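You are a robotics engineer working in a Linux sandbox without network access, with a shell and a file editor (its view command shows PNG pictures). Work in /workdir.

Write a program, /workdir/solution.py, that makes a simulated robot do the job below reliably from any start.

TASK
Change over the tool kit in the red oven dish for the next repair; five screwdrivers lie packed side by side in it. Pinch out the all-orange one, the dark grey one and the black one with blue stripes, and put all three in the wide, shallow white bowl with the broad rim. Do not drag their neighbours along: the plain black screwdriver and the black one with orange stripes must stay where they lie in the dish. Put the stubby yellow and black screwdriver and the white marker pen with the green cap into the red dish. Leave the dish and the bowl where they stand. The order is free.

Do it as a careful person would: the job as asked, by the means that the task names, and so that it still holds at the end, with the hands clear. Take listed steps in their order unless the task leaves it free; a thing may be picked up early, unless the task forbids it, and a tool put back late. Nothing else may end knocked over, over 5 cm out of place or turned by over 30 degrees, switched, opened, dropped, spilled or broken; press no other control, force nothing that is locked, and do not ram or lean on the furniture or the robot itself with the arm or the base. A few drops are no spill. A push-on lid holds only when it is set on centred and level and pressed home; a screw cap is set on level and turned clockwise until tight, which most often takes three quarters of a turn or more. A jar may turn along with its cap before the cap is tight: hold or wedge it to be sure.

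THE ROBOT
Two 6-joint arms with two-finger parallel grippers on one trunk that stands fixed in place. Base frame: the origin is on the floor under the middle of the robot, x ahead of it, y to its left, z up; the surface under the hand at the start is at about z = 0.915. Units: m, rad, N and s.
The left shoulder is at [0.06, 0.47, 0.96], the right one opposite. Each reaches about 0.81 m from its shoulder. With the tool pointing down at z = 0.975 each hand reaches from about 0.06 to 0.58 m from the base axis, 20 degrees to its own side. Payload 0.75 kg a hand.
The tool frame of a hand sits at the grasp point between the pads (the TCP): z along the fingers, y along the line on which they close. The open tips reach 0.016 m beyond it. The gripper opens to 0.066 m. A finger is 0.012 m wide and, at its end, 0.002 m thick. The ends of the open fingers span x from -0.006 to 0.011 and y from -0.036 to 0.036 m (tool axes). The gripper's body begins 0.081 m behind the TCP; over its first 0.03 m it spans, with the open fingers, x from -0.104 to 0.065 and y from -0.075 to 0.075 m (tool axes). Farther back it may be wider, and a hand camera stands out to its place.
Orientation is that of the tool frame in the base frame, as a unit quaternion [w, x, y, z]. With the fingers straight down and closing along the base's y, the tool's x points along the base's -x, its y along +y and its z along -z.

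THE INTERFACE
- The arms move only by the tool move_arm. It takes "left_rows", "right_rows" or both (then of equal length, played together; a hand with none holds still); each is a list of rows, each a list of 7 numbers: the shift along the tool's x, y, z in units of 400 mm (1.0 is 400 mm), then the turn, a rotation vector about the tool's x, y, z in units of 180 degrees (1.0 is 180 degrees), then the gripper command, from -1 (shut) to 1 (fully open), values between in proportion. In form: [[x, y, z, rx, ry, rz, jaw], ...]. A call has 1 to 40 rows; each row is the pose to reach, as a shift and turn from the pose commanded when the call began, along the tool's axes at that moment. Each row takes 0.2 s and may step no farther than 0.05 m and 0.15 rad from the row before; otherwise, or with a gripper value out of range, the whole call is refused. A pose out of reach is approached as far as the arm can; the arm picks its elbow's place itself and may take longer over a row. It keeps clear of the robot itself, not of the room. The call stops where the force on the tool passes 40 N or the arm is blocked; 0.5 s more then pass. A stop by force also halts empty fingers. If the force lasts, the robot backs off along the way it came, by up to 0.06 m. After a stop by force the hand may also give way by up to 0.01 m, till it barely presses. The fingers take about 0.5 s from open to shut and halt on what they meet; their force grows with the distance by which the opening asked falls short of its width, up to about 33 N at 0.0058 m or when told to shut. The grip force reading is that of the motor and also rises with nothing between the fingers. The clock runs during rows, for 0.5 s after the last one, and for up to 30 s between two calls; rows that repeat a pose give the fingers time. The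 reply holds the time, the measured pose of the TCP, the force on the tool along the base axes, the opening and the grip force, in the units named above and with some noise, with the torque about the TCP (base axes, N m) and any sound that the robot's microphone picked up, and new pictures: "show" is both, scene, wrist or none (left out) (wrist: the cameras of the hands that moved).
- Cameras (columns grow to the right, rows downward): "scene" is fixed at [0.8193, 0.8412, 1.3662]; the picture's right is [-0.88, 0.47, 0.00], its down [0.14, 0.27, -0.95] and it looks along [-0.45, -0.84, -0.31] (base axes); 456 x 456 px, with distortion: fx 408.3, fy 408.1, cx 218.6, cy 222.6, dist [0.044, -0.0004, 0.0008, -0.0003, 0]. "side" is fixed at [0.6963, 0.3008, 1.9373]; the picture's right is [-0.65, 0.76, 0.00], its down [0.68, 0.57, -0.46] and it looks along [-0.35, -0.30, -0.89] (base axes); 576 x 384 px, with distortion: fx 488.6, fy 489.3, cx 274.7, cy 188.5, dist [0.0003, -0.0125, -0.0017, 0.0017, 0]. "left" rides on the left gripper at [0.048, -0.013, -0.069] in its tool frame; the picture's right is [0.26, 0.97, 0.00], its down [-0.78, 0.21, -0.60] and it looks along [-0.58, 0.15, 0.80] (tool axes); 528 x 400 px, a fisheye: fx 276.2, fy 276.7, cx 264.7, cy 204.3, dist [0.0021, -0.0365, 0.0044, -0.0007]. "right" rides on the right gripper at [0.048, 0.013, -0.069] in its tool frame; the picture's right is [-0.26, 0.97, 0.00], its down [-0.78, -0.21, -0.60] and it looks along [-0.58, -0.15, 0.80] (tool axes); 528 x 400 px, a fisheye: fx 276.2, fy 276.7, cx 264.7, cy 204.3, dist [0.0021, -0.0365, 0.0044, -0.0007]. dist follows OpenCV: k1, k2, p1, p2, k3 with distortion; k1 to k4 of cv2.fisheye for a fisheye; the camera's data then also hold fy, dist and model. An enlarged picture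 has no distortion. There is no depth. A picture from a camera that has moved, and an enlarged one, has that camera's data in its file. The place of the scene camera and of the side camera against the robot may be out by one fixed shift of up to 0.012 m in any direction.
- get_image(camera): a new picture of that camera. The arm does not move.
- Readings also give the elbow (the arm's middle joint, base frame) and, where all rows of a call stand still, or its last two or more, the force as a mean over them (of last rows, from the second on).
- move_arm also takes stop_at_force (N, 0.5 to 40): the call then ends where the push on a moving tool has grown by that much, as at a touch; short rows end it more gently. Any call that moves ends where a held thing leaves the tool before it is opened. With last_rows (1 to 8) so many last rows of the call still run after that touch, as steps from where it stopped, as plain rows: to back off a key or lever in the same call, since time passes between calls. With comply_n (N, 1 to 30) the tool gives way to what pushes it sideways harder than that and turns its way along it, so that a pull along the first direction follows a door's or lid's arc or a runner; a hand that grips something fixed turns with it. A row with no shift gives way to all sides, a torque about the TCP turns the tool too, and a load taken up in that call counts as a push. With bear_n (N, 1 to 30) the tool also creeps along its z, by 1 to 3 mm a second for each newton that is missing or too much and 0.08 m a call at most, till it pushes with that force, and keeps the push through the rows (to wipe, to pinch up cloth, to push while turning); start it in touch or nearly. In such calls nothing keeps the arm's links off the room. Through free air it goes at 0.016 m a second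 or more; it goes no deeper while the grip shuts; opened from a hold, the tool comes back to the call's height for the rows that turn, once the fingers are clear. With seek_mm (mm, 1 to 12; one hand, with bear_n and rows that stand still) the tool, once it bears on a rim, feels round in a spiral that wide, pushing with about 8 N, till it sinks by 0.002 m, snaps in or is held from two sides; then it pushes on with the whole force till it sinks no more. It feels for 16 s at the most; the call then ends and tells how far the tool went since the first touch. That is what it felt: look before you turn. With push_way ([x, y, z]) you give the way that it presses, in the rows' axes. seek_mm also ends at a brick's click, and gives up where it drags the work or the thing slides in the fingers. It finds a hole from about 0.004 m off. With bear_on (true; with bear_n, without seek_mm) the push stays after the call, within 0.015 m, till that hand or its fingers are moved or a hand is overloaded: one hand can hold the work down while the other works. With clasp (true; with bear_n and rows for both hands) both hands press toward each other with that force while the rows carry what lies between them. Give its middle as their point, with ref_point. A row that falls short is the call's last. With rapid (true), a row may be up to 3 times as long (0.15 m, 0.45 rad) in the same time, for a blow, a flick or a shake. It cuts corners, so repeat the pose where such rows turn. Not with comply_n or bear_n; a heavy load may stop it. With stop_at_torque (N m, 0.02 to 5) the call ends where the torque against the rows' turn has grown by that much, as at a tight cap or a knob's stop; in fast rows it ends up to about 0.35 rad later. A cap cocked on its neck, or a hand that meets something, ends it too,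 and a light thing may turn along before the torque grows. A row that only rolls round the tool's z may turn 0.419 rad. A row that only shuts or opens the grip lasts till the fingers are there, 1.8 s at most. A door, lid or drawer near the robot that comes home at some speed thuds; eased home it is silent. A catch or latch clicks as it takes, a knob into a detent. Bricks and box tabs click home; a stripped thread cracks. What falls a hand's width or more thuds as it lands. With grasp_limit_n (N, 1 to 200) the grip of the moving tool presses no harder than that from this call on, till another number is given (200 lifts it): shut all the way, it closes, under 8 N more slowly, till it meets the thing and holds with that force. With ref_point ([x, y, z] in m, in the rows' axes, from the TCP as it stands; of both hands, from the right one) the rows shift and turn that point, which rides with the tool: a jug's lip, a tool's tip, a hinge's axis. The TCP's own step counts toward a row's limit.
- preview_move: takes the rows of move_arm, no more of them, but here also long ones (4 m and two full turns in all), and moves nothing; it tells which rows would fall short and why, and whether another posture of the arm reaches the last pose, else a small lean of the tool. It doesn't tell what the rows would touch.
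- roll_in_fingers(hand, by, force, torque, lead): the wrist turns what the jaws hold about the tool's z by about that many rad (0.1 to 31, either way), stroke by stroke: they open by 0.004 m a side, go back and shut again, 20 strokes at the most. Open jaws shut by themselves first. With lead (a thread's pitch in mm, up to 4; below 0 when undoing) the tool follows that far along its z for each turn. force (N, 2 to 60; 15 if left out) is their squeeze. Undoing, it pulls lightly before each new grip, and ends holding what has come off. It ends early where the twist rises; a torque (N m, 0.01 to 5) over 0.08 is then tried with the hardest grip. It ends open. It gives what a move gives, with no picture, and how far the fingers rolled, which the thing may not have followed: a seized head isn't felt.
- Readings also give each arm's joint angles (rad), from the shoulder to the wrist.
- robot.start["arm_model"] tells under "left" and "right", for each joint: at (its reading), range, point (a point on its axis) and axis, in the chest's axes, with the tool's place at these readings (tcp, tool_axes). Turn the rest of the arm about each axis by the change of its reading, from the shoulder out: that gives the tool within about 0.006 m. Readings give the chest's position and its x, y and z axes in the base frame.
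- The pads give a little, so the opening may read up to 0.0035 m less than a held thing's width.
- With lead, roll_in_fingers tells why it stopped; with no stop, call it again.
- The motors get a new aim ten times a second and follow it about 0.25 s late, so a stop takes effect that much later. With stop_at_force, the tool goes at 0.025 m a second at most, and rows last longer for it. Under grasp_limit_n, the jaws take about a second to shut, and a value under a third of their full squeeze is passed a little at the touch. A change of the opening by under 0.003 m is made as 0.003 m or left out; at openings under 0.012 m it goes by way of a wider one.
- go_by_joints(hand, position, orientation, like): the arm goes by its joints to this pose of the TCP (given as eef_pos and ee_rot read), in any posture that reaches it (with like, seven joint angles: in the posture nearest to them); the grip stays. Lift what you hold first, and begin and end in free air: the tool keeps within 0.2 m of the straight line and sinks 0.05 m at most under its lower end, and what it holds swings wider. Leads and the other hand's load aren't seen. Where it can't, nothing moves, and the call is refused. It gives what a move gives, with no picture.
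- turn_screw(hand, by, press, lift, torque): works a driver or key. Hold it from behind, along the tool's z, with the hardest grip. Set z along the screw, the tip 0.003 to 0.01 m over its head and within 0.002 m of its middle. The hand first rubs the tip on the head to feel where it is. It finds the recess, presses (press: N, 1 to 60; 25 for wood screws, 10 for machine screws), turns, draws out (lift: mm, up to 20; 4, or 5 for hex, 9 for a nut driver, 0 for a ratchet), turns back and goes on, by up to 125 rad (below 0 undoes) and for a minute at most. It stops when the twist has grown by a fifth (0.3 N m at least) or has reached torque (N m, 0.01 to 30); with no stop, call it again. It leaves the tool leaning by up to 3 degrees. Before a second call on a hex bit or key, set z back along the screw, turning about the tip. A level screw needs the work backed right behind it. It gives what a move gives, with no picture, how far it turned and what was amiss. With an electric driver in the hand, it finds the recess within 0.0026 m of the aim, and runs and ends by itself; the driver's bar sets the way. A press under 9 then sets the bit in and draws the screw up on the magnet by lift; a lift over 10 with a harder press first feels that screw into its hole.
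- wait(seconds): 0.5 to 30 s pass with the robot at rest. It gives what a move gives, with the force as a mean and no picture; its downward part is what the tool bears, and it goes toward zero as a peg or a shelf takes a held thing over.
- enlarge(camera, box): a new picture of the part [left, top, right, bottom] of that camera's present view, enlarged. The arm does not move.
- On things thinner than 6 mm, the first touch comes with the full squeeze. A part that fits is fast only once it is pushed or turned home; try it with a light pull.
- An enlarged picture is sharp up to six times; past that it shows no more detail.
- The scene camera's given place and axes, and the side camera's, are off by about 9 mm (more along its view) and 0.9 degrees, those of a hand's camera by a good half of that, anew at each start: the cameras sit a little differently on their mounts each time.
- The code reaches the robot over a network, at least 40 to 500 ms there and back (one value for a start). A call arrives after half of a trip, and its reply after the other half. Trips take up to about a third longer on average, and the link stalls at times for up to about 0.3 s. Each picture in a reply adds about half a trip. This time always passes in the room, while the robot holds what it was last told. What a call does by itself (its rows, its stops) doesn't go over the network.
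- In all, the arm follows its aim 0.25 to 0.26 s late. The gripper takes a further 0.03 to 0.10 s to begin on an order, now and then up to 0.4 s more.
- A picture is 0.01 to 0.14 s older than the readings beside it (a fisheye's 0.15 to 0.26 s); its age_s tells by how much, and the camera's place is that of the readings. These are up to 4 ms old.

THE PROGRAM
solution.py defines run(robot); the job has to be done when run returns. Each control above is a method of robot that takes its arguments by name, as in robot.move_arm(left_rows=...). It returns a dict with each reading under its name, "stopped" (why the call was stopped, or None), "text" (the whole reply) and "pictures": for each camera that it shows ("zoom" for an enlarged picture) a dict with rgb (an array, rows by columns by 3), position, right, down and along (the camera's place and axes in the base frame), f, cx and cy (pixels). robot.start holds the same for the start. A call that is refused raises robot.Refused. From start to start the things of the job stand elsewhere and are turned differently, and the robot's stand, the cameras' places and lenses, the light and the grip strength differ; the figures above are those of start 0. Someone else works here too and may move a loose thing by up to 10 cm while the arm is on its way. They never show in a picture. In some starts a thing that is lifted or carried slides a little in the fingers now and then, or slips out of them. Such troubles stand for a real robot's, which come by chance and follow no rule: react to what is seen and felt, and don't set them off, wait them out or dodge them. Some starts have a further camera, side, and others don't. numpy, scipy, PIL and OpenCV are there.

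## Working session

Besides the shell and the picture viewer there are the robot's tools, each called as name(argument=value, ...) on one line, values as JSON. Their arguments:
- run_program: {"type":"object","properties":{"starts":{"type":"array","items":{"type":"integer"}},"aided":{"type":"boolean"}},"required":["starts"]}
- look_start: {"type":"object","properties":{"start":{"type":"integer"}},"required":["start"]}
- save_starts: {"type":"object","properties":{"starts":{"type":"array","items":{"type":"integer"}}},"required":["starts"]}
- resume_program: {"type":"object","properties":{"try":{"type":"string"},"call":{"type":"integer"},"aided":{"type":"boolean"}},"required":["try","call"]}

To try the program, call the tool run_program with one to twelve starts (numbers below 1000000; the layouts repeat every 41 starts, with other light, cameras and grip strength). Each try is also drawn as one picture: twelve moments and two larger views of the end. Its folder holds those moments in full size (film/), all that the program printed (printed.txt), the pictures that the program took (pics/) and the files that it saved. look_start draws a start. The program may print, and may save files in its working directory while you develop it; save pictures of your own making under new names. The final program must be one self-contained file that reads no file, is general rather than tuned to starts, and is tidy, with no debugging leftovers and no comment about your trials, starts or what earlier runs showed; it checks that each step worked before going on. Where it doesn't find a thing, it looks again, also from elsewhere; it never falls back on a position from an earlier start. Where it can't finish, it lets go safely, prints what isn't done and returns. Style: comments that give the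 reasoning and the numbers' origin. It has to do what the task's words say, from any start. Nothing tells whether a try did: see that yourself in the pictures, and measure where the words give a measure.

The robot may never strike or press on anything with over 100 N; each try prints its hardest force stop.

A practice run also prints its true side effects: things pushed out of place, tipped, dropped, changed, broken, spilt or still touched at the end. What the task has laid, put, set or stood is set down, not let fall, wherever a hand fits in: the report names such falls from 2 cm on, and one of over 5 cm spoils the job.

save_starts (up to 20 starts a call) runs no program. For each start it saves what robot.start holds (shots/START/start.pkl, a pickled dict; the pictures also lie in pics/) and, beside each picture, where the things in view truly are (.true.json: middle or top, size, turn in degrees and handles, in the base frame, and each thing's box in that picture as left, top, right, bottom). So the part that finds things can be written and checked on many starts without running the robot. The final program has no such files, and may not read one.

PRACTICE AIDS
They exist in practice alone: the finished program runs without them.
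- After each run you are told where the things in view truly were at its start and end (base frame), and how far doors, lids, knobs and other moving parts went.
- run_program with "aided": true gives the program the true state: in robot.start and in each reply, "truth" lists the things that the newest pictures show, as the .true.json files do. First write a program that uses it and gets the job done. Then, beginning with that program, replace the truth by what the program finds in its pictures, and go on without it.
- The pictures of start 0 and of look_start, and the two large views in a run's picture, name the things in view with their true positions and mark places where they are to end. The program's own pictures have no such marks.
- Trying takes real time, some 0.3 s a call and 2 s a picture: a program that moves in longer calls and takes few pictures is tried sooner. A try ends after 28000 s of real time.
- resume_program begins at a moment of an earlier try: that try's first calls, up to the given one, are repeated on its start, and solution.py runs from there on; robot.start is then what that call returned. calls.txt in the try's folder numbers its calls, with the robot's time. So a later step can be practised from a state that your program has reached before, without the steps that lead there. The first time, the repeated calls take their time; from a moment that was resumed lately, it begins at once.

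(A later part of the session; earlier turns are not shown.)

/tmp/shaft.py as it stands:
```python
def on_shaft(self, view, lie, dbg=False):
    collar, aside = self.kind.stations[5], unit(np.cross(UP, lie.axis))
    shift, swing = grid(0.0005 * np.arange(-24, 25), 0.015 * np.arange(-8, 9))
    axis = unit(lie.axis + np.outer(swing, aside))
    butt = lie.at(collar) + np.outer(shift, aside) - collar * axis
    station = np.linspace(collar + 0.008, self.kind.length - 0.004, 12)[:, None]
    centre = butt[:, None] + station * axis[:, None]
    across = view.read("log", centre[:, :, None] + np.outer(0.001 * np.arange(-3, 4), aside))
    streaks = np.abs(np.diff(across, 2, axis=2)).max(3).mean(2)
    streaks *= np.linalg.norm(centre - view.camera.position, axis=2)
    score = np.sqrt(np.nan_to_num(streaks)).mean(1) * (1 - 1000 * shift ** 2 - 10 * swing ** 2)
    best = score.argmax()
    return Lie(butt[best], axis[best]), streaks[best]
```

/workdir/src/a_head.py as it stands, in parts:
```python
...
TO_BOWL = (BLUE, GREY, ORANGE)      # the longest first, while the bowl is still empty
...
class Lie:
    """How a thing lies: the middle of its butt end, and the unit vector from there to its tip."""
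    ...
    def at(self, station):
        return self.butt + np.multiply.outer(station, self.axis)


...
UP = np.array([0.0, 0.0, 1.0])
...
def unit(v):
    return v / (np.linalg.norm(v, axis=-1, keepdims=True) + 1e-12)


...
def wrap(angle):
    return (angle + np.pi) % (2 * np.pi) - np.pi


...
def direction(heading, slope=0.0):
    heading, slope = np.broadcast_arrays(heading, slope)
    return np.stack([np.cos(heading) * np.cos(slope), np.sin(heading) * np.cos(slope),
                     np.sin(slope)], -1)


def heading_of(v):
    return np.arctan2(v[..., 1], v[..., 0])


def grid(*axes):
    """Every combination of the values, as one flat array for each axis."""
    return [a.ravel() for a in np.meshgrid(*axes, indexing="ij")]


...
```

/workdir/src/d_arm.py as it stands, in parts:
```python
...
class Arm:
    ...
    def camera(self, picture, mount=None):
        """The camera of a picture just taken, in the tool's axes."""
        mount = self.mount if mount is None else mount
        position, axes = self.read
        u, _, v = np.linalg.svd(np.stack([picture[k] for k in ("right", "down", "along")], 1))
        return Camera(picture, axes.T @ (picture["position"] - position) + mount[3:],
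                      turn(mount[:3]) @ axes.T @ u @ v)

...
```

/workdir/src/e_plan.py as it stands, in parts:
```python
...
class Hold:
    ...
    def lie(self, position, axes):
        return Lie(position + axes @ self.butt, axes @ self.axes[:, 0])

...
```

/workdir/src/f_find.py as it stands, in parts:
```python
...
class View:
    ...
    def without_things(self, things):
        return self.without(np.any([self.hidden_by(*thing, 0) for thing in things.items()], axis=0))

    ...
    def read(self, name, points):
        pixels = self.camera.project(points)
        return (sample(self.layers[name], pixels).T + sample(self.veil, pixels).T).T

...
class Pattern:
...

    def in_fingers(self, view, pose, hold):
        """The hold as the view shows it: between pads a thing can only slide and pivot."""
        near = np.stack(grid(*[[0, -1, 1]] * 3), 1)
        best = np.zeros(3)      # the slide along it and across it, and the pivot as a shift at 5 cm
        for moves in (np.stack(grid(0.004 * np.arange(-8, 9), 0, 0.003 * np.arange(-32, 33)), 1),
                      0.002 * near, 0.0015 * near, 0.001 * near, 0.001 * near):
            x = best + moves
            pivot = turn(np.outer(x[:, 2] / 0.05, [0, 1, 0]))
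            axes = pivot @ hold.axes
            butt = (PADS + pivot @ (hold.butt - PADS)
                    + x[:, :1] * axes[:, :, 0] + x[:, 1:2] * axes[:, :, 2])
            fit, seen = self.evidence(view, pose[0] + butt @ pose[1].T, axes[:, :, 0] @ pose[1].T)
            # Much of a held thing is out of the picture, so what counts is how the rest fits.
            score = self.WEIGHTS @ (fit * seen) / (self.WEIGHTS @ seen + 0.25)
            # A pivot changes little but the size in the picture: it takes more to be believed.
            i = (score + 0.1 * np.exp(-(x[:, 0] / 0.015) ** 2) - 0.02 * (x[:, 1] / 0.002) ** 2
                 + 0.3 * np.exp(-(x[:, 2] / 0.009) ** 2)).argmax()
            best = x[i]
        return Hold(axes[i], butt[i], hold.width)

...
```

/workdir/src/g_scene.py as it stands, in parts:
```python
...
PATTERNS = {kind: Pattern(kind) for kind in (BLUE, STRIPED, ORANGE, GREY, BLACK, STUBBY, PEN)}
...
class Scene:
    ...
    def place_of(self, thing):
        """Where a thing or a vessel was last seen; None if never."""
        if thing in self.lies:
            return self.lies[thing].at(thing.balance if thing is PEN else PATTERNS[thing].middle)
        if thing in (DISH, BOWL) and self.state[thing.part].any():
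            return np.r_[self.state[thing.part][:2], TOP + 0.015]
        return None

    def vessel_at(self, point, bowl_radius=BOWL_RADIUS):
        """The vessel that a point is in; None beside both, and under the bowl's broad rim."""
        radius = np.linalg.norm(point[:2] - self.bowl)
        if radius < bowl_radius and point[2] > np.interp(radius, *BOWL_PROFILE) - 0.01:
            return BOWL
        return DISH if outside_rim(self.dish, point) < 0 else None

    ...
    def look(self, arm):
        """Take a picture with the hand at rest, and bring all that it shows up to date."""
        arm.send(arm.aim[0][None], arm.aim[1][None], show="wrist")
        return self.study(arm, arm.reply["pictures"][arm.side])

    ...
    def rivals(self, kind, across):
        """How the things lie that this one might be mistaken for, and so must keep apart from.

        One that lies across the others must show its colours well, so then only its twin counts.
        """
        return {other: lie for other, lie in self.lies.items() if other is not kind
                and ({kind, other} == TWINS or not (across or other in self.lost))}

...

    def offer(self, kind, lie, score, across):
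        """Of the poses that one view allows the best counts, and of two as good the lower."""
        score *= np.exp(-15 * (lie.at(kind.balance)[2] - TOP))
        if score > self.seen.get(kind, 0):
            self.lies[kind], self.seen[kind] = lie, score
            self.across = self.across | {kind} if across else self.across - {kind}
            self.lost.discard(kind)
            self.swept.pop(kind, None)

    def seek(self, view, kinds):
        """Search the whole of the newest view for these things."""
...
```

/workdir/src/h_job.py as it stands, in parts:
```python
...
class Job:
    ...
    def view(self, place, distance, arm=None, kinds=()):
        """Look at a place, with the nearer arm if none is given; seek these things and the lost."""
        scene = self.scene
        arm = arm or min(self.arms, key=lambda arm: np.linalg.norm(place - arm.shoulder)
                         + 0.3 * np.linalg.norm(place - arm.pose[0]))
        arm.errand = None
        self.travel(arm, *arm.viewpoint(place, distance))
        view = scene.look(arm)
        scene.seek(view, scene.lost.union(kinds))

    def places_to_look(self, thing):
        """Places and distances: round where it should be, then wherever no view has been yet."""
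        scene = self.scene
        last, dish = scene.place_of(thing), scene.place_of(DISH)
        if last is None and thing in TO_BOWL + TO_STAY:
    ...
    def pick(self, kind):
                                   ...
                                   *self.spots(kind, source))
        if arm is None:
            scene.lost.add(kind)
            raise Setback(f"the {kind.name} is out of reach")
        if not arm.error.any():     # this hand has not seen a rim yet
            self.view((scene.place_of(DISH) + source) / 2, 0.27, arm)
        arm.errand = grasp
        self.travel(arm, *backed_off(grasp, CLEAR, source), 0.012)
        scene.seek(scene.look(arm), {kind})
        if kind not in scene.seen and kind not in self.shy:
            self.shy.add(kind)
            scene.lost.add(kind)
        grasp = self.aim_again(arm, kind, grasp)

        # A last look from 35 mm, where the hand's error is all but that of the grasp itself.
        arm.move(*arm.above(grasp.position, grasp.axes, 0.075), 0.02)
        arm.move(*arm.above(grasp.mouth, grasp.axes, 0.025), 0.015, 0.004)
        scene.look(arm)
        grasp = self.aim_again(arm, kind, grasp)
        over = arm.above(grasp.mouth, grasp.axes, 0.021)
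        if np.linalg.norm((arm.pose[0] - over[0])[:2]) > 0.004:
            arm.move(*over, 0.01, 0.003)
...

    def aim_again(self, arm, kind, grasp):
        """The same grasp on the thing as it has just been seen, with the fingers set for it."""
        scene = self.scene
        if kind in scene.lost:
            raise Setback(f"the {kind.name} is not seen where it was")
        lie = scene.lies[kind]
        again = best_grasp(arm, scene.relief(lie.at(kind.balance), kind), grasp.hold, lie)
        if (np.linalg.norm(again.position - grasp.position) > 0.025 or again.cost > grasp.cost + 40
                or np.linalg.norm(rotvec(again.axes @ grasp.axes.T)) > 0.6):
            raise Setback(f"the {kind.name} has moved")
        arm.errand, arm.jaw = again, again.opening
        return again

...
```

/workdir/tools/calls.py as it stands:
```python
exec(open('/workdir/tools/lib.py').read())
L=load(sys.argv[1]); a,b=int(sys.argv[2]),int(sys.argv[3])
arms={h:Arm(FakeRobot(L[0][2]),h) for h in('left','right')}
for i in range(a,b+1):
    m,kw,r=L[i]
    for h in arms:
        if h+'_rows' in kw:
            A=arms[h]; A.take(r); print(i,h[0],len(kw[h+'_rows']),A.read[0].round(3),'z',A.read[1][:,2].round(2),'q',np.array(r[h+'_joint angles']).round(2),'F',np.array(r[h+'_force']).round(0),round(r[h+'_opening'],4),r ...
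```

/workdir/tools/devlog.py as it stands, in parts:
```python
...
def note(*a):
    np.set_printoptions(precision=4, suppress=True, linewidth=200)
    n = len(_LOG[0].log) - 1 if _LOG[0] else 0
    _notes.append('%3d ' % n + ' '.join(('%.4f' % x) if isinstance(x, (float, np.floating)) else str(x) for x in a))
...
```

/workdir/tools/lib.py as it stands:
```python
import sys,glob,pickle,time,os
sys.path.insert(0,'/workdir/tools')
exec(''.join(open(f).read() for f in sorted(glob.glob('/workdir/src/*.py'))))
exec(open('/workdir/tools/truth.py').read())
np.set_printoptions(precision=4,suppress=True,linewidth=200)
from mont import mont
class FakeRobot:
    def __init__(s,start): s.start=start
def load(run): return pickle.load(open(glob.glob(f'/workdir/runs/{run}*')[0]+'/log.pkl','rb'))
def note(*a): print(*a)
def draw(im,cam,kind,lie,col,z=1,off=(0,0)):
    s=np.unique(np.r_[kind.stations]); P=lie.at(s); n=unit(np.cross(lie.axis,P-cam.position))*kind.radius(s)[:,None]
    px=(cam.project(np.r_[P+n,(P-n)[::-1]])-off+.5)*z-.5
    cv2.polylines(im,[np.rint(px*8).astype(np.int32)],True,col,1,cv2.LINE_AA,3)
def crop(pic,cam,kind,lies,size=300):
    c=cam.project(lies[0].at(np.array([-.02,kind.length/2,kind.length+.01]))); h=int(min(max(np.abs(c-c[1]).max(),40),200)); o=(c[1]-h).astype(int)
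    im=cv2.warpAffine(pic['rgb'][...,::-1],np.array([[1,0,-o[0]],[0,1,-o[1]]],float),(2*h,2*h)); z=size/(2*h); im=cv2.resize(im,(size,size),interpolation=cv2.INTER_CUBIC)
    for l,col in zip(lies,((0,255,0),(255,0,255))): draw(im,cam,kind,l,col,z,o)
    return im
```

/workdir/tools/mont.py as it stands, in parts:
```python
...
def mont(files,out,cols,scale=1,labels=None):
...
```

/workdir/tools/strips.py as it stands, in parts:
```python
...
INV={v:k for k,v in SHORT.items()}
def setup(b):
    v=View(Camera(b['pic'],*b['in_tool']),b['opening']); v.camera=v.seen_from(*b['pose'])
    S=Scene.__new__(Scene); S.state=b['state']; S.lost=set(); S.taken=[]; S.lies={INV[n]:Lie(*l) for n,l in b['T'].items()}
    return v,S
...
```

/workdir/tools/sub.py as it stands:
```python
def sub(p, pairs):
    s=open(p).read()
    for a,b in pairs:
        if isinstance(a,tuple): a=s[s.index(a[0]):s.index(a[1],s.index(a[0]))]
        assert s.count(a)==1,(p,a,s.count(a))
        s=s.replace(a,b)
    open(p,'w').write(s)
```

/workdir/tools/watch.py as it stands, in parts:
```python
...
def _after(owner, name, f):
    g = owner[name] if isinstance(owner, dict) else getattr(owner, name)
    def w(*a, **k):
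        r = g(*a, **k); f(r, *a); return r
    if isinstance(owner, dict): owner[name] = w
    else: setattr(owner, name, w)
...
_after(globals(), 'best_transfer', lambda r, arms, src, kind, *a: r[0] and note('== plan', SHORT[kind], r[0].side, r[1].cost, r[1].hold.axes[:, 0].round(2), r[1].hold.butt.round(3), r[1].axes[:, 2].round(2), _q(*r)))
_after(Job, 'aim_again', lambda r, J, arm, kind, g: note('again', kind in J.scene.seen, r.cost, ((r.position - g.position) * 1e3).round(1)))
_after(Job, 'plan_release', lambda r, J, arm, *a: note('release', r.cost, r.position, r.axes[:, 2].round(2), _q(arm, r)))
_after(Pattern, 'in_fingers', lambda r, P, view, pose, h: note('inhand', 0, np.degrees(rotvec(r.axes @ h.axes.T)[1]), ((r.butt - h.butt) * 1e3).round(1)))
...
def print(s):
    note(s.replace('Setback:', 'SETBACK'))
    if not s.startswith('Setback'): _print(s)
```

```bash
cd /workdir; cat > tools/shaft_show.py <<'EOF'
exec(open('/workdir/tools/strips.py').read().split('OFF=')[0])
exec(open('/tmp/shaft.py').read())
R=pickle.load(open('/tmp/RS.pkl','rb'))
bad={}
for r in R:
    if (r['s']>.025).sum()>=4 and abs(r['e'])>4.2: bad[(r['run'],r['i'],r['k'])]=r
ims=[];lab=[]
for (run_,i,n),r in list(bad.items())[:16]:
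    b=[b for b in pickle.load(open(f'/tmp/B/{run_}.pkl','rb')) if b['i']==i][0]; v,S=setup(b); k=INV[n]; t=S.lies[k]; g=k.grips[0][0]
    ax=direction(heading_of(t.axis)+np.radians(r['h'])); m=Lie(t.at(g)+r['e']*1e-3*np.cross(UP,t.axis)-g*ax,ax)
    ims.append(crop(b['pic'],v.camera,k,[m,t],310)); lab.append(f"{run_[9:]} {i} {n} {r['e']:.1f} {r['sg']}")
mont(ims,'view/a.png',4,1,lab); print(len(bad))
EOF
python tools/shaft_show.py
```

```text
16
```

View /workdir/view/a.png

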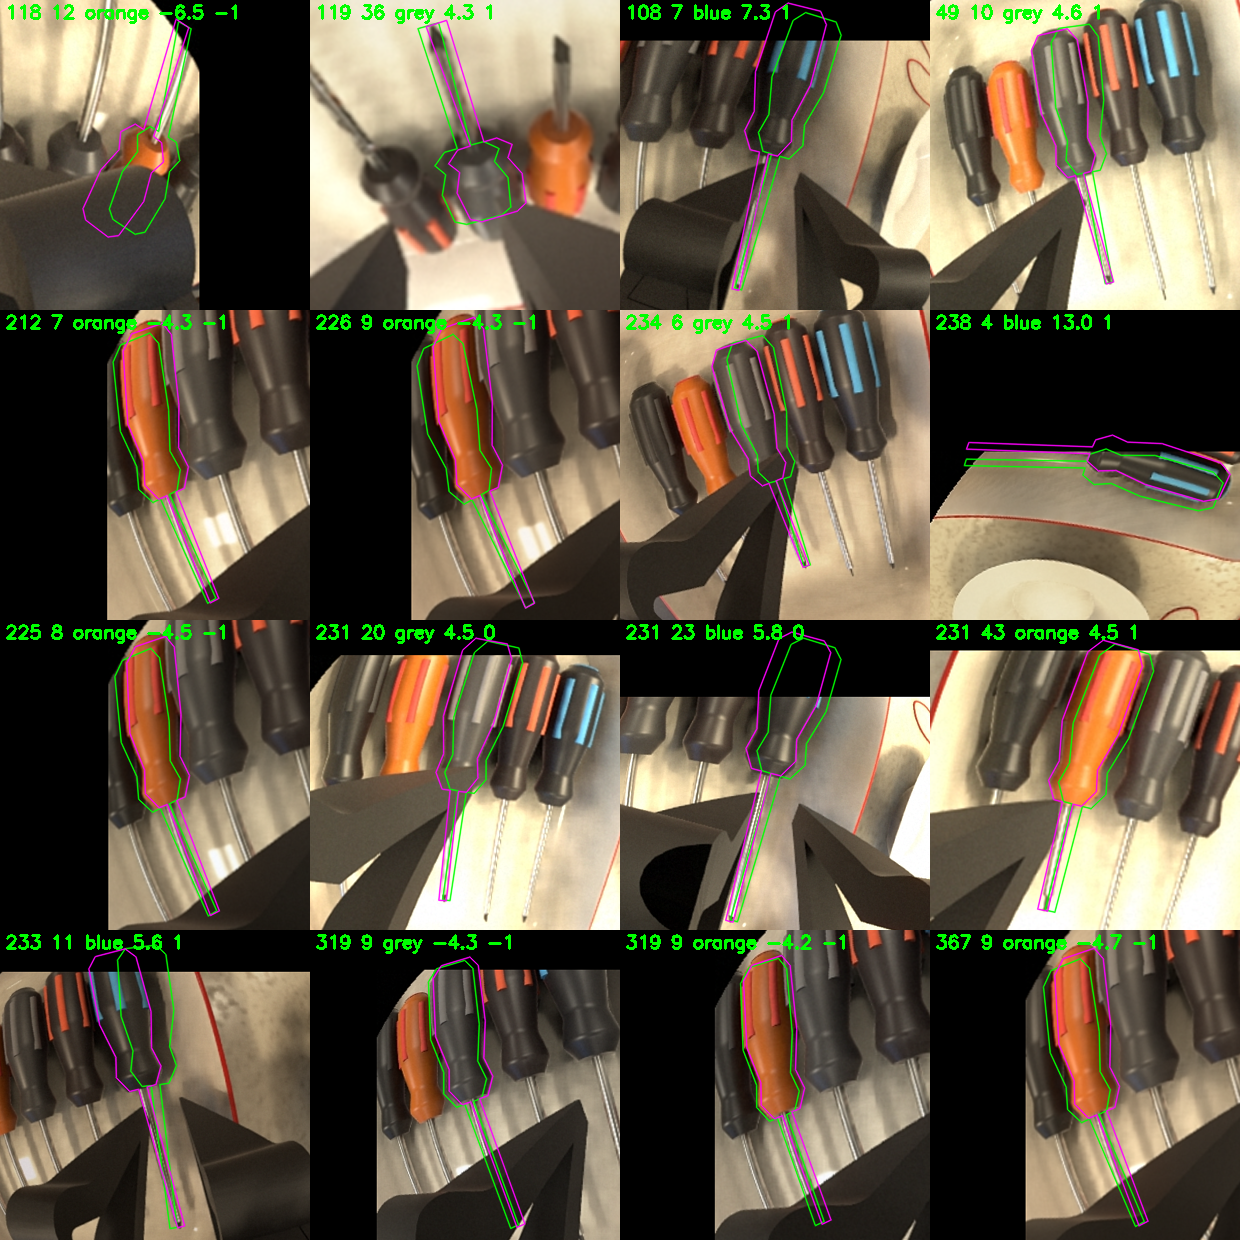

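```bash
cd /workdir; cat > /tmp/shaft.py <<'EOF'
def on_shaft(self, view, lie, dbg=False):
    collar, aside = self.kind.stations[5], unit(np.cross(UP, lie.axis))
    shift, swing = grid(0.0005 * np.arange(-24, 25), 0.015 * np.arange(-8, 9))
    axis = unit(lie.axis + np.outer(swing, aside))
    butt = lie.at(collar) + np.outer(shift, aside) - collar * axis
    station = np.linspace(collar + 0.008, self.kind.length - 0.004, 12)[:, None]
    centre = butt[:, None] + station * axis[:, None]
    across = view.read("log", centre[:, :, None] + np.outer(0.001 * np.arange(-3, 4), aside))
    distance = np.linalg.norm(lie.at(collar) - view.camera.position)
    streaks = np.sqrt(distance * np.abs(np.diff(across, 2, axis=2)).max(3))
    score = np.nan_to_num(streaks - float(os.environ['NEUTRAL'])).mean((1, 2))
    best = (score - 60 * shift ** 2 - float(os.environ['SW']) * swing ** 2).argmax()
    return Lie(butt[best], axis[best]), score[best]
EOF
cat > /tmp/f2.py <<'EOF'
import pickle,numpy as np
R=pickle.load(open('/tmp/RS.pkl','rb'))
aimed=[r for r in R if r['tcp']<.016 and r['op']<.04]; pre=[r for r in R if r['tcp']<.04 and r['op']>.04]
for thr in (.01,.02,.03,.04):
    for lab,Q in (('all',R),('last',aimed),('pre',pre)):
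        A=[r for r in Q if r['s']>thr]; e=np.array([abs(r['e']) for r in A]); h=np.array([abs(r['h']) for r in A])
        print(thr,'%-4s'%lab,len(A),'of',len(Q),'err',np.percentile(e,[50,90,99,100]).round(1),'>4:',(e>4).sum(),'head',np.percentile(h,[50,90,99,100]).round(1))
EOF
for n in "0.12 0.6" "0.15 0.6" "0.15 2"; do set -- $n; echo == $n; NEUTRAL=$1 SW=$2 python tools/bench_shaft.py; python /tmp/f2.py; done
```

```text
== 0.12 0.6
4356
0.01 all  3087 of 4356 err [0.7 1.7 3.5 5.5] >4: 11 head [0.4 1.6 3.5 8.5]
0.01 last 717 of 720 err [0.5 1.5 2.8 4.3] >4: 1 head [0.3 0.8 2.5 4.1]
0.01 pre  204 of 204 err [0.5 1.2 2.8 3.5] >4: 0 head [0.4 1.1 2.6 4.1]
0.02 all  2929 of 4356 err [0.7 1.7 3.5 5.5] >4: 10 head [0.4 1.5 3.4 8.5]
0.02 last 709 of 720 err [0.5 1.5 2.8 4.3] >4: 1 head [0.3 0.8 2.3 4.1]
0.02 pre  204 of 204 err [0.5 1.2 2.8 3.5] >4: 0 head [0.4 1.1 2.6 4.1]
0.03 all  2737 of 4356 err [0.5 1.6 3.5 5.5] >4: 10 head [0.4 1.3 3.3 8.5]
0.03 last 703 of 720 err [0.5 1.5 2.8 4.3] >4: 1 head [0.3 0.8 2.4 4.1]
0.03 pre  199 of 204 err [0.5 1.  2.8 3.5] >4: 0 head [0.4 1.2 2.6 4.1]
0.04 all  2551 of 4356 err [0.5 1.5 3.5 5.5] >4: 8 head [0.4 1.3 3.3 8.5]
0.04 last 702 of 720 err [0.5 1.5 2.8 4.3] >4: 1 head [0.3 0.8 2.4 4.1]
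0.04 pre  190 of 204 err [0.5 1.  2.8 3.5] >4: 0 head [0.4 1.1 2.4 3.4]
== 0.15 0.6
4356
0.01 all  2824 of 4356 err [0.6 1.7 3.5 5.5] >4: 10 head [0.4 1.5 3.4 6.8]
0.01 last 710 of 720 err [0.5 1.5 2.8 4.3] >4: 1 head [0.3 0.8 2.3 4.1]
0.01 pre  192 of 204 err [0.5 1.  3.1 3.3] >4: 0 head [0.4 1.1 2.4 2.6]
0.02 all  2612 of 4356 err [0.5 1.7 3.5 5.5] >4: 9 head [0.4 1.3 3.3 6.8]
0.02 last 702 of 720 err [0.5 1.5 2.8 4.3] >4: 1 head [0.3 0.8 2.4 4.1]
0.02 pre  184 of 204 err [0.5 1.  3.1 3.3] >4: 0 head [0.4 1.1 2.4 2.6]
0.03 all  2386 of 4356 err [0.5 1.5 3.3 5.5] >4: 6 head [0.4 1.3 3.1 4.3]
0.03 last 699 of 720 err [0.5 1.5 2.7 4.3] >4: 1 head [0.3 0.8 2.4 4.1]
0.03 pre  167 of 204 err [0.5 1.  3.1 3.3] >4: 0 head [0.5 1.1 2.4 2.4]
0.04 all  2135 of 4356 err [0.5 1.5 2.9 4.7] >4: 4 head [0.4 1.2 3.  4.3]
0.04 last 684 of 720 err [0.5 1.3 2.5 4.3] >4: 1 head [0.3 0.8 2.2 4.1]
0.04 pre  147 of 204 err [0.5 1.  3.1 3.3] >4: 0 head [0.4 1.1 2.3 2.4]
== 0.15 2
4356
0.01 all  2816 of 4356 err [0.6 1.7 3.5 5.5] >4: 10 head [0.4 1.6 4.2 6.3]
0.01 last 708 of 720 err [0.5 1.5 2.8 4.3] >4: 1 head [0.3 0.8 2.2 3.7]
0.01 pre  191 of 204 err [0.5 1.  2.4 3.3] >4: 0 head [0.4 1.1 2.4 3.3]
0.02 all  2600 of 4356 err [0.5 1.6 3.5 5.5] >4: 10 head [0.4 1.5 3.7 6.3]
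0.02 last 702 of 720 err [0.5 1.5 2.8 4.3] >4: 1 head [0.3 0.8 2.2 3.7]
0.02 pre  183 of 204 err [0.5 1.  2.5 3.3] >4: 0 head [0.4 1.1 2.5 3.3]
0.03 all  2370 of 4356 err [0.5 1.5 3.3 5.5] >4: 7 head [0.4 1.3 3.4 6. ]
0.03 last 699 of 720 err [0.5 1.5 2.7 4.3] >4: 1 head [0.3 0.8 2.2 3.7]
0.03 pre  167 of 204 err [0.5 1.  2.6 3.3] >4: 0 head [0.4 1.2 2.4 3.3]
0.04 all  2122 of 4356 err [0.5 1.5 3.  4.7] >4: 5 head [0.4 1.2 3.3 6. ]
0.04 last 684 of 720 err [0.5 1.3 2.3 4.3] >4: 1 head [0.3 0.8 2.1 3.3]
0.04 pre  147 of 204 err [0.5 1.  2.8 3.3] >4: 0 head [0.4 1.1 2.1 3.3]
```

```bash
cd /workdir; cat > /tmp/edit.py <<'EOF'
import sys; sys.path.insert(0,'tools')
from sub import sub
sub('src/f_find.py',[('''    def in_fingers(self, view, pose, hold):
''','''    def on_shaft(self, view, lie):
        """The pose moved sideways onto the thing's shaft, if the view shows that.

        A hard shadow can pass for a dark handle and its shaft, and lies some 8 mm beside them.
        But a shadow is smooth, and steel is streaked with light.
        """
        collar, aside = self.kind.stations[5], unit(np.cross(UP, lie.axis))
        shift, swing = grid(0.0005 * np.arange(-24, 25), 0.015 * np.arange(-8, 9))
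        axis = unit(lie.axis + np.outer(swing, aside))
        butt = lie.at(collar) + np.outer(shift, aside) - collar * axis
        station = np.linspace(collar + 0.008, self.kind.length - 0.004, 12)[:, None]
        centre = butt[:, None] + station * axis[:, None]
        across = view.read("log", centre[:, :, None] + np.outer(0.001 * np.arange(-3, 4), aside))
        # Streaks blur with distance.  Scaled for that, they measure about 0.24 on steel and under
        # 0.12 on glaze and shadow; what is hidden counts neither for nor against.
        distance = np.linalg.norm(lie.at(collar) - view.camera.position)
        streaks = np.sqrt(distance * np.abs(np.diff(across, 2, axis=2)).max(3))
        score = np.nan_to_num(streaks - 0.12).mean((1, 2))
        best = (score - 60 * shift ** 2 - 0.6 * swing ** 2).argmax()
        return Lie(butt[best], axis[best]) if score[best] > 0.03 else lie

    def in_fingers(self, view, pose, hold):
''')])
sub('src/g_scene.py',[('''    def offer(self, kind, lie, score, across):
''','''    def pinpoint(self, view, kind):
        """How a thing lies that is about to be pinched; a long shaft shows that best."""
        if kind in TO_BOWL:
            zone = self.zone(view, self.vessel_at(self.place_of(kind)))
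            alone = zone.without_things(self.rivals(kind, kind in self.across))
            self.lies[kind] = PATTERNS[kind].on_shaft(alone, self.lies[kind])
        return self.lies[kind]

    def offer(self, kind, lie, score, across):
''')])
sub('src/h_job.py',[('''        scene.seek(scene.look(arm), {kind})
        if kind not in scene.seen and kind not in self.shy:
            self.shy.add(kind)
            scene.lost.add(kind)
        grasp = self.aim_again(arm, kind, grasp)
''','''        view = scene.look(arm)
        scene.seek(view, {kind})
        if kind not in scene.seen and kind not in self.shy:
            self.shy.add(kind)
            scene.lost.add(kind)
        grasp = self.aim_again(arm, kind, grasp, view)
'''),('''        scene.look(arm)
        grasp = self.aim_again(arm, kind, grasp)
''','''        grasp = self.aim_again(arm, kind, grasp, scene.look(arm))
'''),('def aim_again(self, arm, kind, grasp):','def aim_again(self, arm, kind, grasp, view):'),
('''        lie = scene.lies[kind]
        again =''','''        lie = scene.pinpoint(view, kind)
        again =''')])
sub('tools/watch.py',[("lambda r, J, arm, kind, g: note('again'","lambda r, J, arm, kind, g, v: note('again'"),
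("_after(Job, 'plan_release'","""_after(Pattern, 'on_shaft', lambda r, P, v, l: note('shaft', r is not l, round(1e3 * (r.at(P.kind.grips[0][0]) - l.at(P.kind.grips[0][0])) @ np.cross(UP, l.axis), 1), round(np.degrees(wrap(heading_of(r.axis) - heading_of(l.axis))), 1)))
_after(Job, 'plan_release'""")])
EOF
python /tmp/edit.py; awk 'length>100' src/*.py; tools/build.sh tools/truth.py tools/watch.py tools/devlog.py
```

```text
1924 solution.py
```

run_program(starts=[2033,412,2009,2020,2021,2025], aided=true)

```text
start 2033: the program ran to its end; ended at 217 s after 123 calls; force stops 0; side effects: none; picture: runs/036_start2033/film.png
truly, at the start (base frame, m): grey cross-head screwdriver middle [0.382, -0.02, 0.936], turned -90.0 degrees; pasta bowl middle [0.62, -0.03, 0.937], turned -90.0 degrees; black and blue cross-head screwdriver middle [0.45, -0.03, 0.937], turned -90.0 degrees; orange flat screwdriver middle [0.347, -0.015, 0.935], turned -90.0 degrees; stubby screwdriver middle [0.658, -0.196, 0.931], turned 27.0 degrees; oven dish middle [0.38, -0.03, 0.945], turned -90.0 degrees; marker pen middle [0.295, 0.272, 0.924], turned 130.0 degrees; plain black flat screwdriver middle [0.312, -0.02, 0.936], turned -90.0 degrees; black and orange flat screwdriver middle [0.416, -0.028, 0.935], turned -90.0 degrees; multimeter dial middle [0.579, 0.27, 0.95], turned to -60.0 degrees (shut -60.0, open 60.0); red probe middle [0.589, 0.195, 0.921], turned -180.0 degrees; multimeter middle [0.6, 0.27, 0.93], turned -90.0 degrees; centre right drawer middle [0.437, -0.191, 0.752], slid to 0.0 (shut 0.0, open 0.42)
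truly, at the end (base frame, m): grey cross-head screwdriver middle [0.577, -0.057, 0.952], turned -119.0 degrees; pasta bowl middle [0.62, -0.031, 0.937], turned -91.0 degrees; black and blue cross-head screwdriver middle [0.597, -0.08, 0.954], turned -121.0 degrees; orange flat screwdriver middle [0.63, -0.083, 0.951], turned -122.0 degrees; stubby screwdriver middle [0.376, -0.073, 0.935], turned 73.0 degrees; oven dish middle [0.38, -0.03, 0.945], turned -90.0 degrees; marker pen middle [0.364, 0.021, 0.93], turned -90.0 degrees; multimeter dial middle [0.579, 0.27, 0.95], turned to -60.0 degrees (shut -60.0, open 60.0); black probe middle [0.589, 0.345, 0.921], turned 180.0 degrees; long cross-head screwdriver middle [0.528, 0.613, 0.928], turned -87.0 degrees; multimeter middle [0.6, 0.27, 0.93], turned -90.0 degrees; probe thermometer middle [0.575, 0.605, 0.923], turned -90.0 degrees
truly, parts that move: multimeter dial turns from -60 (shut) to 60 (open) degrees: -60 at the start, -60 to -60 on the way, -60 at the end; centre right drawer slides from 0 (shut) to 420 (open) mm: 0 at the start, 0 to 0 on the way, 0 at the end; centre left drawer slides from 0 (shut) to 420 (open) mm: 0 at the start, 0 to 0 on the way, 0 at the end

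start 412: the program ran to its end; ended at 256 s after 129 calls; force stops 0; side effects: none; picture: runs/036_start412/film.png
truly, at the start (base frame, m): grey cross-head screwdriver middle [0.382, -0.07, 0.936], turned -90.0 degrees; pasta bowl middle [0.63, -0.078, 0.937], turned 173.0 degrees; black and blue cross-head screwdriver middle [0.45, -0.08, 0.937], turned -90.0 degrees; orange flat screwdriver middle [0.347, -0.065, 0.935], turned -90.0 degrees; stubby screwdriver middle [0.626, -0.257, 0.931], turned 42.0 degrees; oven dish middle [0.38, -0.08, 0.945], turned -90.0 degrees; marker pen middle [0.399, 0.136, 0.924], turned 171.0 degrees; plain black flat screwdriver middle [0.312, -0.07, 0.936], turned -90.0 degrees; black and orange flat screwdriver middle [0.416, -0.078, 0.935], turned -90.0 degrees; long cross-head screwdriver middle [0.528, 0.563, 0.928], turned -87.0 degrees; probe thermometer middle [0.575, 0.555, 0.923], turned -90.0 degrees; black probe middle [0.589, 0.295, 0.921], turned 180.0 degrees; multimeter dial middle [0.579, 0.22, 0.95], turned to -60.0 degrees (shut -60.0, open 60.0)
truly, at the end (base frame, m): grey cross-head screwdriver middle [0.584, -0.085, 0.951], turned 163.0 degrees; pasta bowl middle [0.628, -0.078, 0.937], turned 175.0 degrees; black and blue cross-head screwdriver middle [0.583, -0.053, 0.956], turned 164.0 degrees; orange flat screwdriver middle [0.584, -0.113, 0.955], turned 165.0 degrees; stubby screwdriver middle [0.365, -0.147, 0.935], turned -62.0 degrees; oven dish middle [0.38, -0.08, 0.945], turned -90.0 degrees; marker pen middle [0.345, -0.035, 0.93], turned 90.0 degrees; long cross-head screwdriver middle [0.528, 0.563, 0.928], turned -87.0 degrees; multimeter dial middle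 [0.579, 0.22, 0.95], turned to -60.0 degrees (shut -60.0, open 60.0); black probe middle [0.589, 0.295, 0.921], turned 180.0 degrees; probe thermometer middle [0.575, 0.555, 0.923], turned -90.0 degrees; multimeter middle [0.6, 0.22, 0.93], turned -90.0 degrees
truly, parts that move: multimeter dial turns from -60 (shut) to 60 (open) degrees: -60 at the start, -60 to -60 on the way, -60 at the end

start 2009: the program ran to its end; ended at 289 s after 148 calls; force stops 0; side effects: none; picture: runs/036_start2009/film.png
truly, at the start (base frame, m): grey cross-head screwdriver middle [0.432, -0.07, 0.936], turned -90.0 degrees; pasta bowl middle [0.67, -0.08, 0.937], turned -90.0 degrees; black and blue cross-head screwdriver middle [0.5, -0.08, 0.937], turned -90.0 degrees; orange flat screwdriver middle [0.397, -0.065, 0.935], turned -90.0 degrees; stubby screwdriver middle [0.589, -0.304, 0.931], turned 156.0 degrees; oven dish middle [0.43, -0.08, 0.945], turned -90.0 degrees; marker pen middle [0.357, 0.218, 0.924], turned 66.0 degrees; plain black flat screwdriver middle [0.362, -0.07, 0.936], turned -90.0 degrees; black and orange flat screwdriver middle [0.466, -0.078, 0.935], turned -90.0 degrees; multimeter dial middle [0.629, 0.22, 0.95], turned to -60.0 degrees (shut -60.0, open 60.0); red probe middle [0.639, 0.145, 0.921], turned -180.0 degrees
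truly, at the end (base frame, m): grey cross-head screwdriver middle [0.624, -0.106, 0.953], turned -126.0 degrees; pasta bowl middle [0.669, -0.084, 0.937], turned -93.0 degrees; black and blue cross-head screwdriver middle [0.645, -0.127, 0.953], turned -126.0 degrees; orange flat screwdriver middle [0.676, -0.135, 0.951], turned -127.0 degrees; stubby screwdriver middle [0.407, -0.138, 0.935], turned -94.0 degrees; oven dish middle [0.43, -0.08, 0.945], turned -90.0 degrees; marker pen middle [0.393, -0.028, 0.93], turned -105.0 degrees; long cross-head screwdriver middle [0.578, 0.563, 0.928], turned -87.0 degrees
truly, parts that move: multimeter dial turns from -60 (shut) to 60 (open) degrees: -60 at the start, -60 to -60 on the way, -60 at the end; centre right drawer slides from 0 (shut) to 420 (open) mm: 0 at the start, 0 to 0 on the way, 0 at the end; centre left drawer slides from 0 (shut) to 420 (open) mm: 0 at the start, 0 to 0 on the way, 0 at the end

start 2020: the program ran to its end; ended at 222 s after 118 calls; force stops 0; side effects: none; picture: runs/036_start2020/film.png
truly, at the start (base frame, m): grey cross-head screwdriver middle [0.432, -0.07, 0.936], turned -90.0 degrees; pasta bowl middle [0.67, -0.08, 0.937], turned -90.0 degrees; black and blue cross-head screwdriver middle [0.5, -0.08, 0.937], turned -90.0 degrees; orange flat screwdriver middle [0.397, -0.065, 0.935], turned -90.0 degrees; stubby screwdriver middle [0.635, -0.269, 0.931], turned 7.0 degrees; oven dish middle [0.43, -0.08, 0.945], turned -90.0 degrees; marker pen middle [0.325, 0.181, 0.924], turned -50.0 degrees; plain black flat screwdriver middle [0.362, -0.07, 0.936], turned -90.0 degrees; black and orange flat screwdriver middle [0.466, -0.078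, 0.935], turned -90.0 degrees; multimeter dial middle [0.629, 0.22, 0.95], turned to -60.0 degrees (shut -60.0, open 60.0); red probe middle [0.639, 0.145, 0.921], turned -180.0 degrees
truly, at the end (base frame, m): grey cross-head screwdriver middle [0.631, -0.101, 0.951], turned -130.0 degrees; pasta bowl middle [0.67, -0.08, 0.937], turned -90.0 degrees; black and blue cross-head screwdriver middle [0.647, -0.13, 0.954], turned -130.0 degrees; orange flat screwdriver middle [0.612, -0.082, 0.954], turned -130.0 degrees; stubby screwdriver middle [0.403, -0.118, 0.935], turned 78.0 degrees; oven dish middle [0.43, -0.08, 0.945], turned -90.0 degrees; marker pen middle [0.418, -0.028, 0.93], turned 104.0 degrees; long cross-head screwdriver middle [0.578, 0.563, 0.928], turned -87.0 degrees
truly, parts that move: multimeter dial turns from -60 (shut) to 60 (open) degrees: -60 at the start, -60 to -60 on the way, -60 at the end; centre right drawer slides from 0 (shut) to 420 (open) mm: 0 at the start, 0 to 0 on the way, 0 at the end; centre left drawer slides from 0 (shut) to 420 (open) mm: 0 at the start, 0 to 0 on the way, 0 at the end

start 2021: the program ran to its end; ended at 255 s after 132 calls; force stops 1, the hardest at 40 N; side effects: none; picture: runs/036_start2021/film.png
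truly, at the start (base frame, m): grey cross-head screwdriver middle [0.382, -0.12, 0.936], turned -90.0 degrees; pasta bowl middle [0.684, -0.18, 0.937], turned 175.0 degrees; black and blue cross-head screwdriver middle [0.45, -0.13, 0.937], turned -90.0 degrees; orange flat screwdriver middle [0.347, -0.115, 0.935], turned -90.0 degrees; stubby screwdriver middle [0.516, -0.379, 0.931], turned -134.0 degrees; oven dish middle [0.38, -0.13, 0.945], turned -90.0 degrees; marker pen middle [0.324, 0.258, 0.924], turned -82.0 degrees; plain black flat screwdriver middle [0.312, -0.12, 0.936], turned -90.0 degrees; black and orange flat screwdriver middle [0.416, -0.128, 0.935], turned -90.0 degrees; long cross-head screwdriver middle [0.528, 0.513, 0.928], turned -87.0 degrees; probe thermometer middle [0.575, 0.505, 0.923], turned -90.0 degrees; black probe middle [0.589, 0.245, 0.921], turned 180.0 degrees; teaspoon middle [0.56, 0.72, 0.922], turned -2.0 degrees
truly, at the end (base frame, m): grey cross-head screwdriver middle [0.632, -0.185, 0.953], turned 156.0 degrees; pasta bowl middle [0.683, -0.178, 0.937], turned 178.0 degrees; black and blue cross-head screwdriver middle [0.64, -0.156, 0.953], turned 157.0 degrees; orange flat screwdriver middle [0.665, -0.136, 0.95], turned 157.0 degrees; stubby screwdriver middle [0.382, -0.169, 0.935], turned 88.0 degrees; oven dish middle [0.38, -0.13, 0.945], turned -90.0 degrees; marker pen middle [0.366, -0.081, 0.93], turned 75.0 degrees; long cross-head screwdriver middle [0.528, 0.513, 0.928], turned -87.0 degrees; probe thermometer middle [0.575, 0.505, 0.923], turned -90.0 degrees; plain black flat screwdriver middle [0.319, -0.12, 0.934], turned -90.0 degrees; black and orange flat screwdriver middle [0.421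, -0.128, 0.933], turned -91.0 degrees; black probe middle [0.589, 0.245, 0.921], turned 180.0 degrees
truly, parts that move: multimeter dial turns from -60 (shut) to 60 (open) degrees: -60 at the start, -60 to -60 on the way, -60 at the end

start 2025: the program ran to its end; ended at 287 s after 134 calls; force stops 0; side effects: none; picture: runs/036_start2025/film.png
truly, at the start (base frame, m): grey cross-head screwdriver middle [0.432, -0.07, 0.936], turned -90.0 degrees; pasta bowl middle [0.689, -0.1, 0.937], turned 94.0 degrees; black and blue cross-head screwdriver middle [0.5, -0.08, 0.937], turned -90.0 degrees; orange flat screwdriver middle [0.397, -0.065, 0.935], turned -90.0 degrees; stubby screwdriver middle [0.699, -0.285, 0.931], turned 73.0 degrees; oven dish middle [0.43, -0.08, 0.945], turned -90.0 degrees; marker pen middle [0.433, 0.279, 0.924], turned 53.0 degrees; plain black flat screwdriver middle [0.362, -0.07, 0.936], turned -90.0 degrees; black and orange flat screwdriver middle [0.466, -0.078, 0.935], turned -90.0 degrees; long cross-head screwdriver middle [0.578, 0.563, 0.928], turned -87.0 degrees; probe thermometer middle [0.625, 0.555, 0.923], turned -90.0 degrees
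truly, at the end (base frame, m): grey cross-head screwdriver middle [0.64, -0.125, 0.953], turned -125.0 degrees; pasta bowl middle [0.689, -0.104, 0.937], turned 89.0 degrees; black and blue cross-head screwdriver middle [0.661, -0.146, 0.954], turned -125.0 degrees; orange flat screwdriver middle [0.692, -0.157, 0.95], turned -129.0 degrees; stubby screwdriver middle [0.424, -0.12, 0.935], turned 89.0 degrees; oven dish middle [0.43, -0.08, 0.945], turned -90.0 degrees; marker pen middle [0.429, -0.032, 0.93], turned -75.0 degrees; long cross-head screwdriver middle [0.578, 0.563, 0.928], turned -87.0 degrees
truly, parts that move: centre right drawer slides from 0 (shut) to 420 (open) mm: 0 at the start, 0 to 0 on the way, 0 at the end; multimeter dial turns from -60 (shut) to 60 (open) degrees: -60 at the start, -60 to -60 on the way, -60 at the end; centre left drawer slides from 0 (shut) to 420 (open) mm: 0 at the start, 0 to 0 on the way, 0 at the end
```

```bash
cd /workdir; python tools/rep.py 036 | cut -c1-260; for d in runs/036_*; do echo -n "$d: "; grep -h ' shaft ' $d/notes.txt | awk '{printf "%s%.1f/%.1f ", ($3=="True"?"":"NO"), $4, $5}'; echo; done; grep -h -B3 -A1 'shut 0.00' runs/036_start2033/notes.txt | cut -c1-170 | head -20
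```

```text
036_start2009 149 looks 33 <blue r13> 43:bowl[0 -2 2 -2] 44:bowl[-1 -2 -3 -1] <grey r11> <orange r17> <stubby r1> <pen l2>
036_start2020 119 looks 25 <blue r17> 15:inhand -2.86 [-6.3 0. -3.9] <grey r11> <orange r6> <stubby r4> 81:r[2 1 5] <pen l2>
036_start2021 133 looks 30 <blue r4> <grey r2> 53:bowl[-1 2 0 3] <orange r12> <stubby r0> <pen l1> 110:STOP move_arm stopped in row 1 (left hand): the force on 110:g[1 -3 8]
036_start2025 135 looks 29 <blue r13> 33:bowl[1 -3 0 -4] <grey r11> <orange r17> 70:inhand 0.573 [6.9 -0. -2.4] <stubby r13> <pen l2>
036_start2033 124 looks 26 <blue r9> <grey r6> 43:r[0 -1 -5] <orange r11> <stubby r10> <pen l1>
036_start412 130 looks 28 <blue r6> 23:inhand -4.58 [-7.1 0. -9.1] <grey r2> <orange r2> <stubby r2> <pen l5>
runs/036_start2009: -0.2/-0.9 2.3/-0.9 -0.3/0.9 -0.5/1.7 -1.3/2.6 0.0/0.0 
runs/036_start2020: 0.5/0.0 1.3/-0.9 0.7/0.9 -0.0/0.0 0.7/0.9 0.5/0.0 
runs/036_start2021: 0.8/-0.9 0.3/-0.9 -0.0/1.7 -0.0/0.0 -0.2/-0.9 0.2/0.9 
runs/036_start2025: 1.0/0.0 -1.8/6.0 0.5/1.7 1.2/0.9 0.2/0.9 1.2/0.9 
runs/036_start2033: -8.0/-1.7 -5.5/0.0 -2.2/-0.9 0.0/0.0 -0.8/0.9 -1.5/3.4 
runs/036_start412: -8.5/-1.7 0.5/0.0 0.2/0.9 1.2/0.9 0.2/0.9 0.5/0.0 
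 11 shaft True -5.5000 0.0000
 11 again True 7.6781 [ 0.8 -2.9 -0.4]
 14 at grasp [-1.4  0.  -2.2] F 0.2000
 15 shut 0.0030 0.0052 21.7000
 17 release 12.7850 [ 0.5769 -0.0806  0.9708] [ 0.58  0.06 -0.81] [ 0.6  -0.4   1.08 -0.29]
--
 33 shaft True 0.0000 0.0000
 33 again True 6.0339 [ 0.6 -0.4  0.2]
 35 at grasp [-1.5 -0.1  0.5] F 6.8000
 36 shut 0.0042 0.0052 20.8000
 38 release 13.5687 [ 0.5603 -0.0716  0.9729] [ 0.53  0.09 -0.84] [ 0.61 -0.34  1.1  -0.5 ]
--
 54 shaft True -1.5000 3.4000
 54 again True 14.8428 [ 0.3  1.5 -0.4]
 56 at grasp [-1.  -0.9 -0.8] F 5.0000
 57 shut 0.0045 0.0052 21.3000
 59 release 18.1806 [ 0.6005 -0.0971  0.9737] [ 0.61  0.05 -0.79] [ 0.58 -0.42  1.05 -0.22]
```

```bash
cd /workdir; cp -r src keep/src_036; awk '$1>=100 && $1<=116' runs/036_start2021/notes.txt | cut -c1-230; python tools/calls.py 036_start2021 104 113 | cut -c1-230
```

```text
101 look r z=1.117 err=[31 23  1 -3  4  4] lost=[] rims 0.49 0.34 bowl[-2  0] strip 0.72[-1  0  0] black 0.52[0 1 0] stubby 0.72[-2  1 -1]
101 seek r z=1.117 err=[31 23  1 -3  4  4] lost=[] rims 0.49 0.34 bowl[-2  0] strip 0.72[-1  0  0] black 0.52[0 1 0] stubby 0.72[-2  1 -1]
101 == plan pen left 1.4227 [-0.94  0.   -0.34] [0.068 0.    0.034] [-0.04  0.34 -0.94] [1.61 0.25 1.41 0.58]
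104 look l z=1.033 err=[-29  32   5  -6  -3   8] lost=[] rims 0.00 0.00 bowl[-2  0] pen 0.65[-3  5  1]
104 seek l z=1.033 err=[-29  32   5  -6  -3   8] lost=[] rims 0.00 0.00 bowl[-2  0] pen 0.65[-3  5  0]
104 again True 1.0571 [ 2.6 -0.2  0.5]
107 look l z=0.962 err=[-29  28  15  -6  -4   7] lost=[] rims 0.00 0.00 bowl[-2  0] pen 0.53[-2  6  0]
107 again True 1.0571 [ 1.3 -1.6 -0.1]
110 STOP move_arm stopped in row 1 (left hand): the force on the tool passed its limit at 40 N (the readings are from after the stop); the commanded pose is now the measured one
110 at grasp [ 1.2 -2.9  8.4] F 1.9000
111 shut 0.0153 0.0170 33.5000
113 release 5.6928 [ 0.3633 -0.0723  0.9464] [ 0.22 -0.41 -0.88] [ 0.85  0.03  0.94 -2.31]
116 look l z=1.056 err=[-26  41  -1   1   1  -1] lost=[] rims 0.31 0.54 bowl[-1  0] strip 0.54[-1  0  0] black 0.31[1 1 0] HELD[ 4  0 -2] slope -0 tilt 14
116 inhand 0 3.4377 [-2.3  0.  -5. ]
116 release 6.8659 [ 0.3656 -0.0784  0.9463] [ 0.22 -0.44 -0.87] [ 0.82  0.03  0.94 -2.33]
104 l 1 [0.333 0.234 1.033] z [-0.01  0.38 -0.93] q [ 0.84  0.2   0.    1.46 -0.25  1.78 -0.62] F [-9. 11. -4.] 0.066  []
105 l 3 [0.332 0.26  1.001] z [-0.02  0.37 -0.93] q [ 0.8   0.15  0.    1.63 -0.25  1.66 -0.62] F [ 11. -13.   2.] 0.0371  []
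106 l 3 [0.332 0.256 0.963] z [-0.01  0.36 -0.93] q [ 0.81  0.18  0.    1.72 -0.24  1.53 -0.61] F [ 1. -1.  6.] 0.0371  []
107 l 1 [0.331 0.256 0.962] z [-0.01  0.36 -0.93] q [ 0.81  0.18  0.    1.72 -0.24  1.52 -0.61] F [ 1. -2.  5.] 0.0371  []
108 l 3 [0.334 0.254 0.938] z [-0.01  0.37 -0.93] q [ 0.81  0.22  0.    1.75 -0.25  1.46 -0.58] F [ 1. -1.  6.] 0.0371  []
109 l 2 [0.334 0.255 0.934] z [ 0.01  0.35 -0.94] q [ 0.81  0.21  0.    1.78 -0.25  1.43 -0.57] F [  6. -11.  25.] 0.0372  []
110 l 1 [0.334 0.255 0.934] z [ 0.    0.35 -0.94] q [ 0.81  0.2   0.    1.78 -0.25  1.42 -0.58] F [-0.  1.  2.] 0.0371 stopped in row 1 (left hand): the force on the tool passed its limit at 40 N (the readings are from after the s
111 l 1 [0.334 0.255 0.934] z [ 0.    0.35 -0.94] q [ 0.81  0.2   0.    1.78 -0.25  1.42 -0.58] F [1. 0. 1.] 0.0153  ['stops so far: 1, the hardest at 40 N']
112 l 3 [0.334 0.256 0.966] z [-0.    0.36 -0.93] q [ 0.81  0.17  0.    1.71 -0.25  1.53 -0.6 ] F [ 1. -1. -8.] 0.0153  ['stops so far: 1, the hardest at 40 N']
113 l 3 [0.334 0.255 1.052] z [ 0.    0.35 -0.94] q [ 0.8   0.12  0.    1.49 -0.25  1.78 -0.65] F [ 2.  0. -8.] 0.0153  ['stops so far: 1, the hardest at 40 N']
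```

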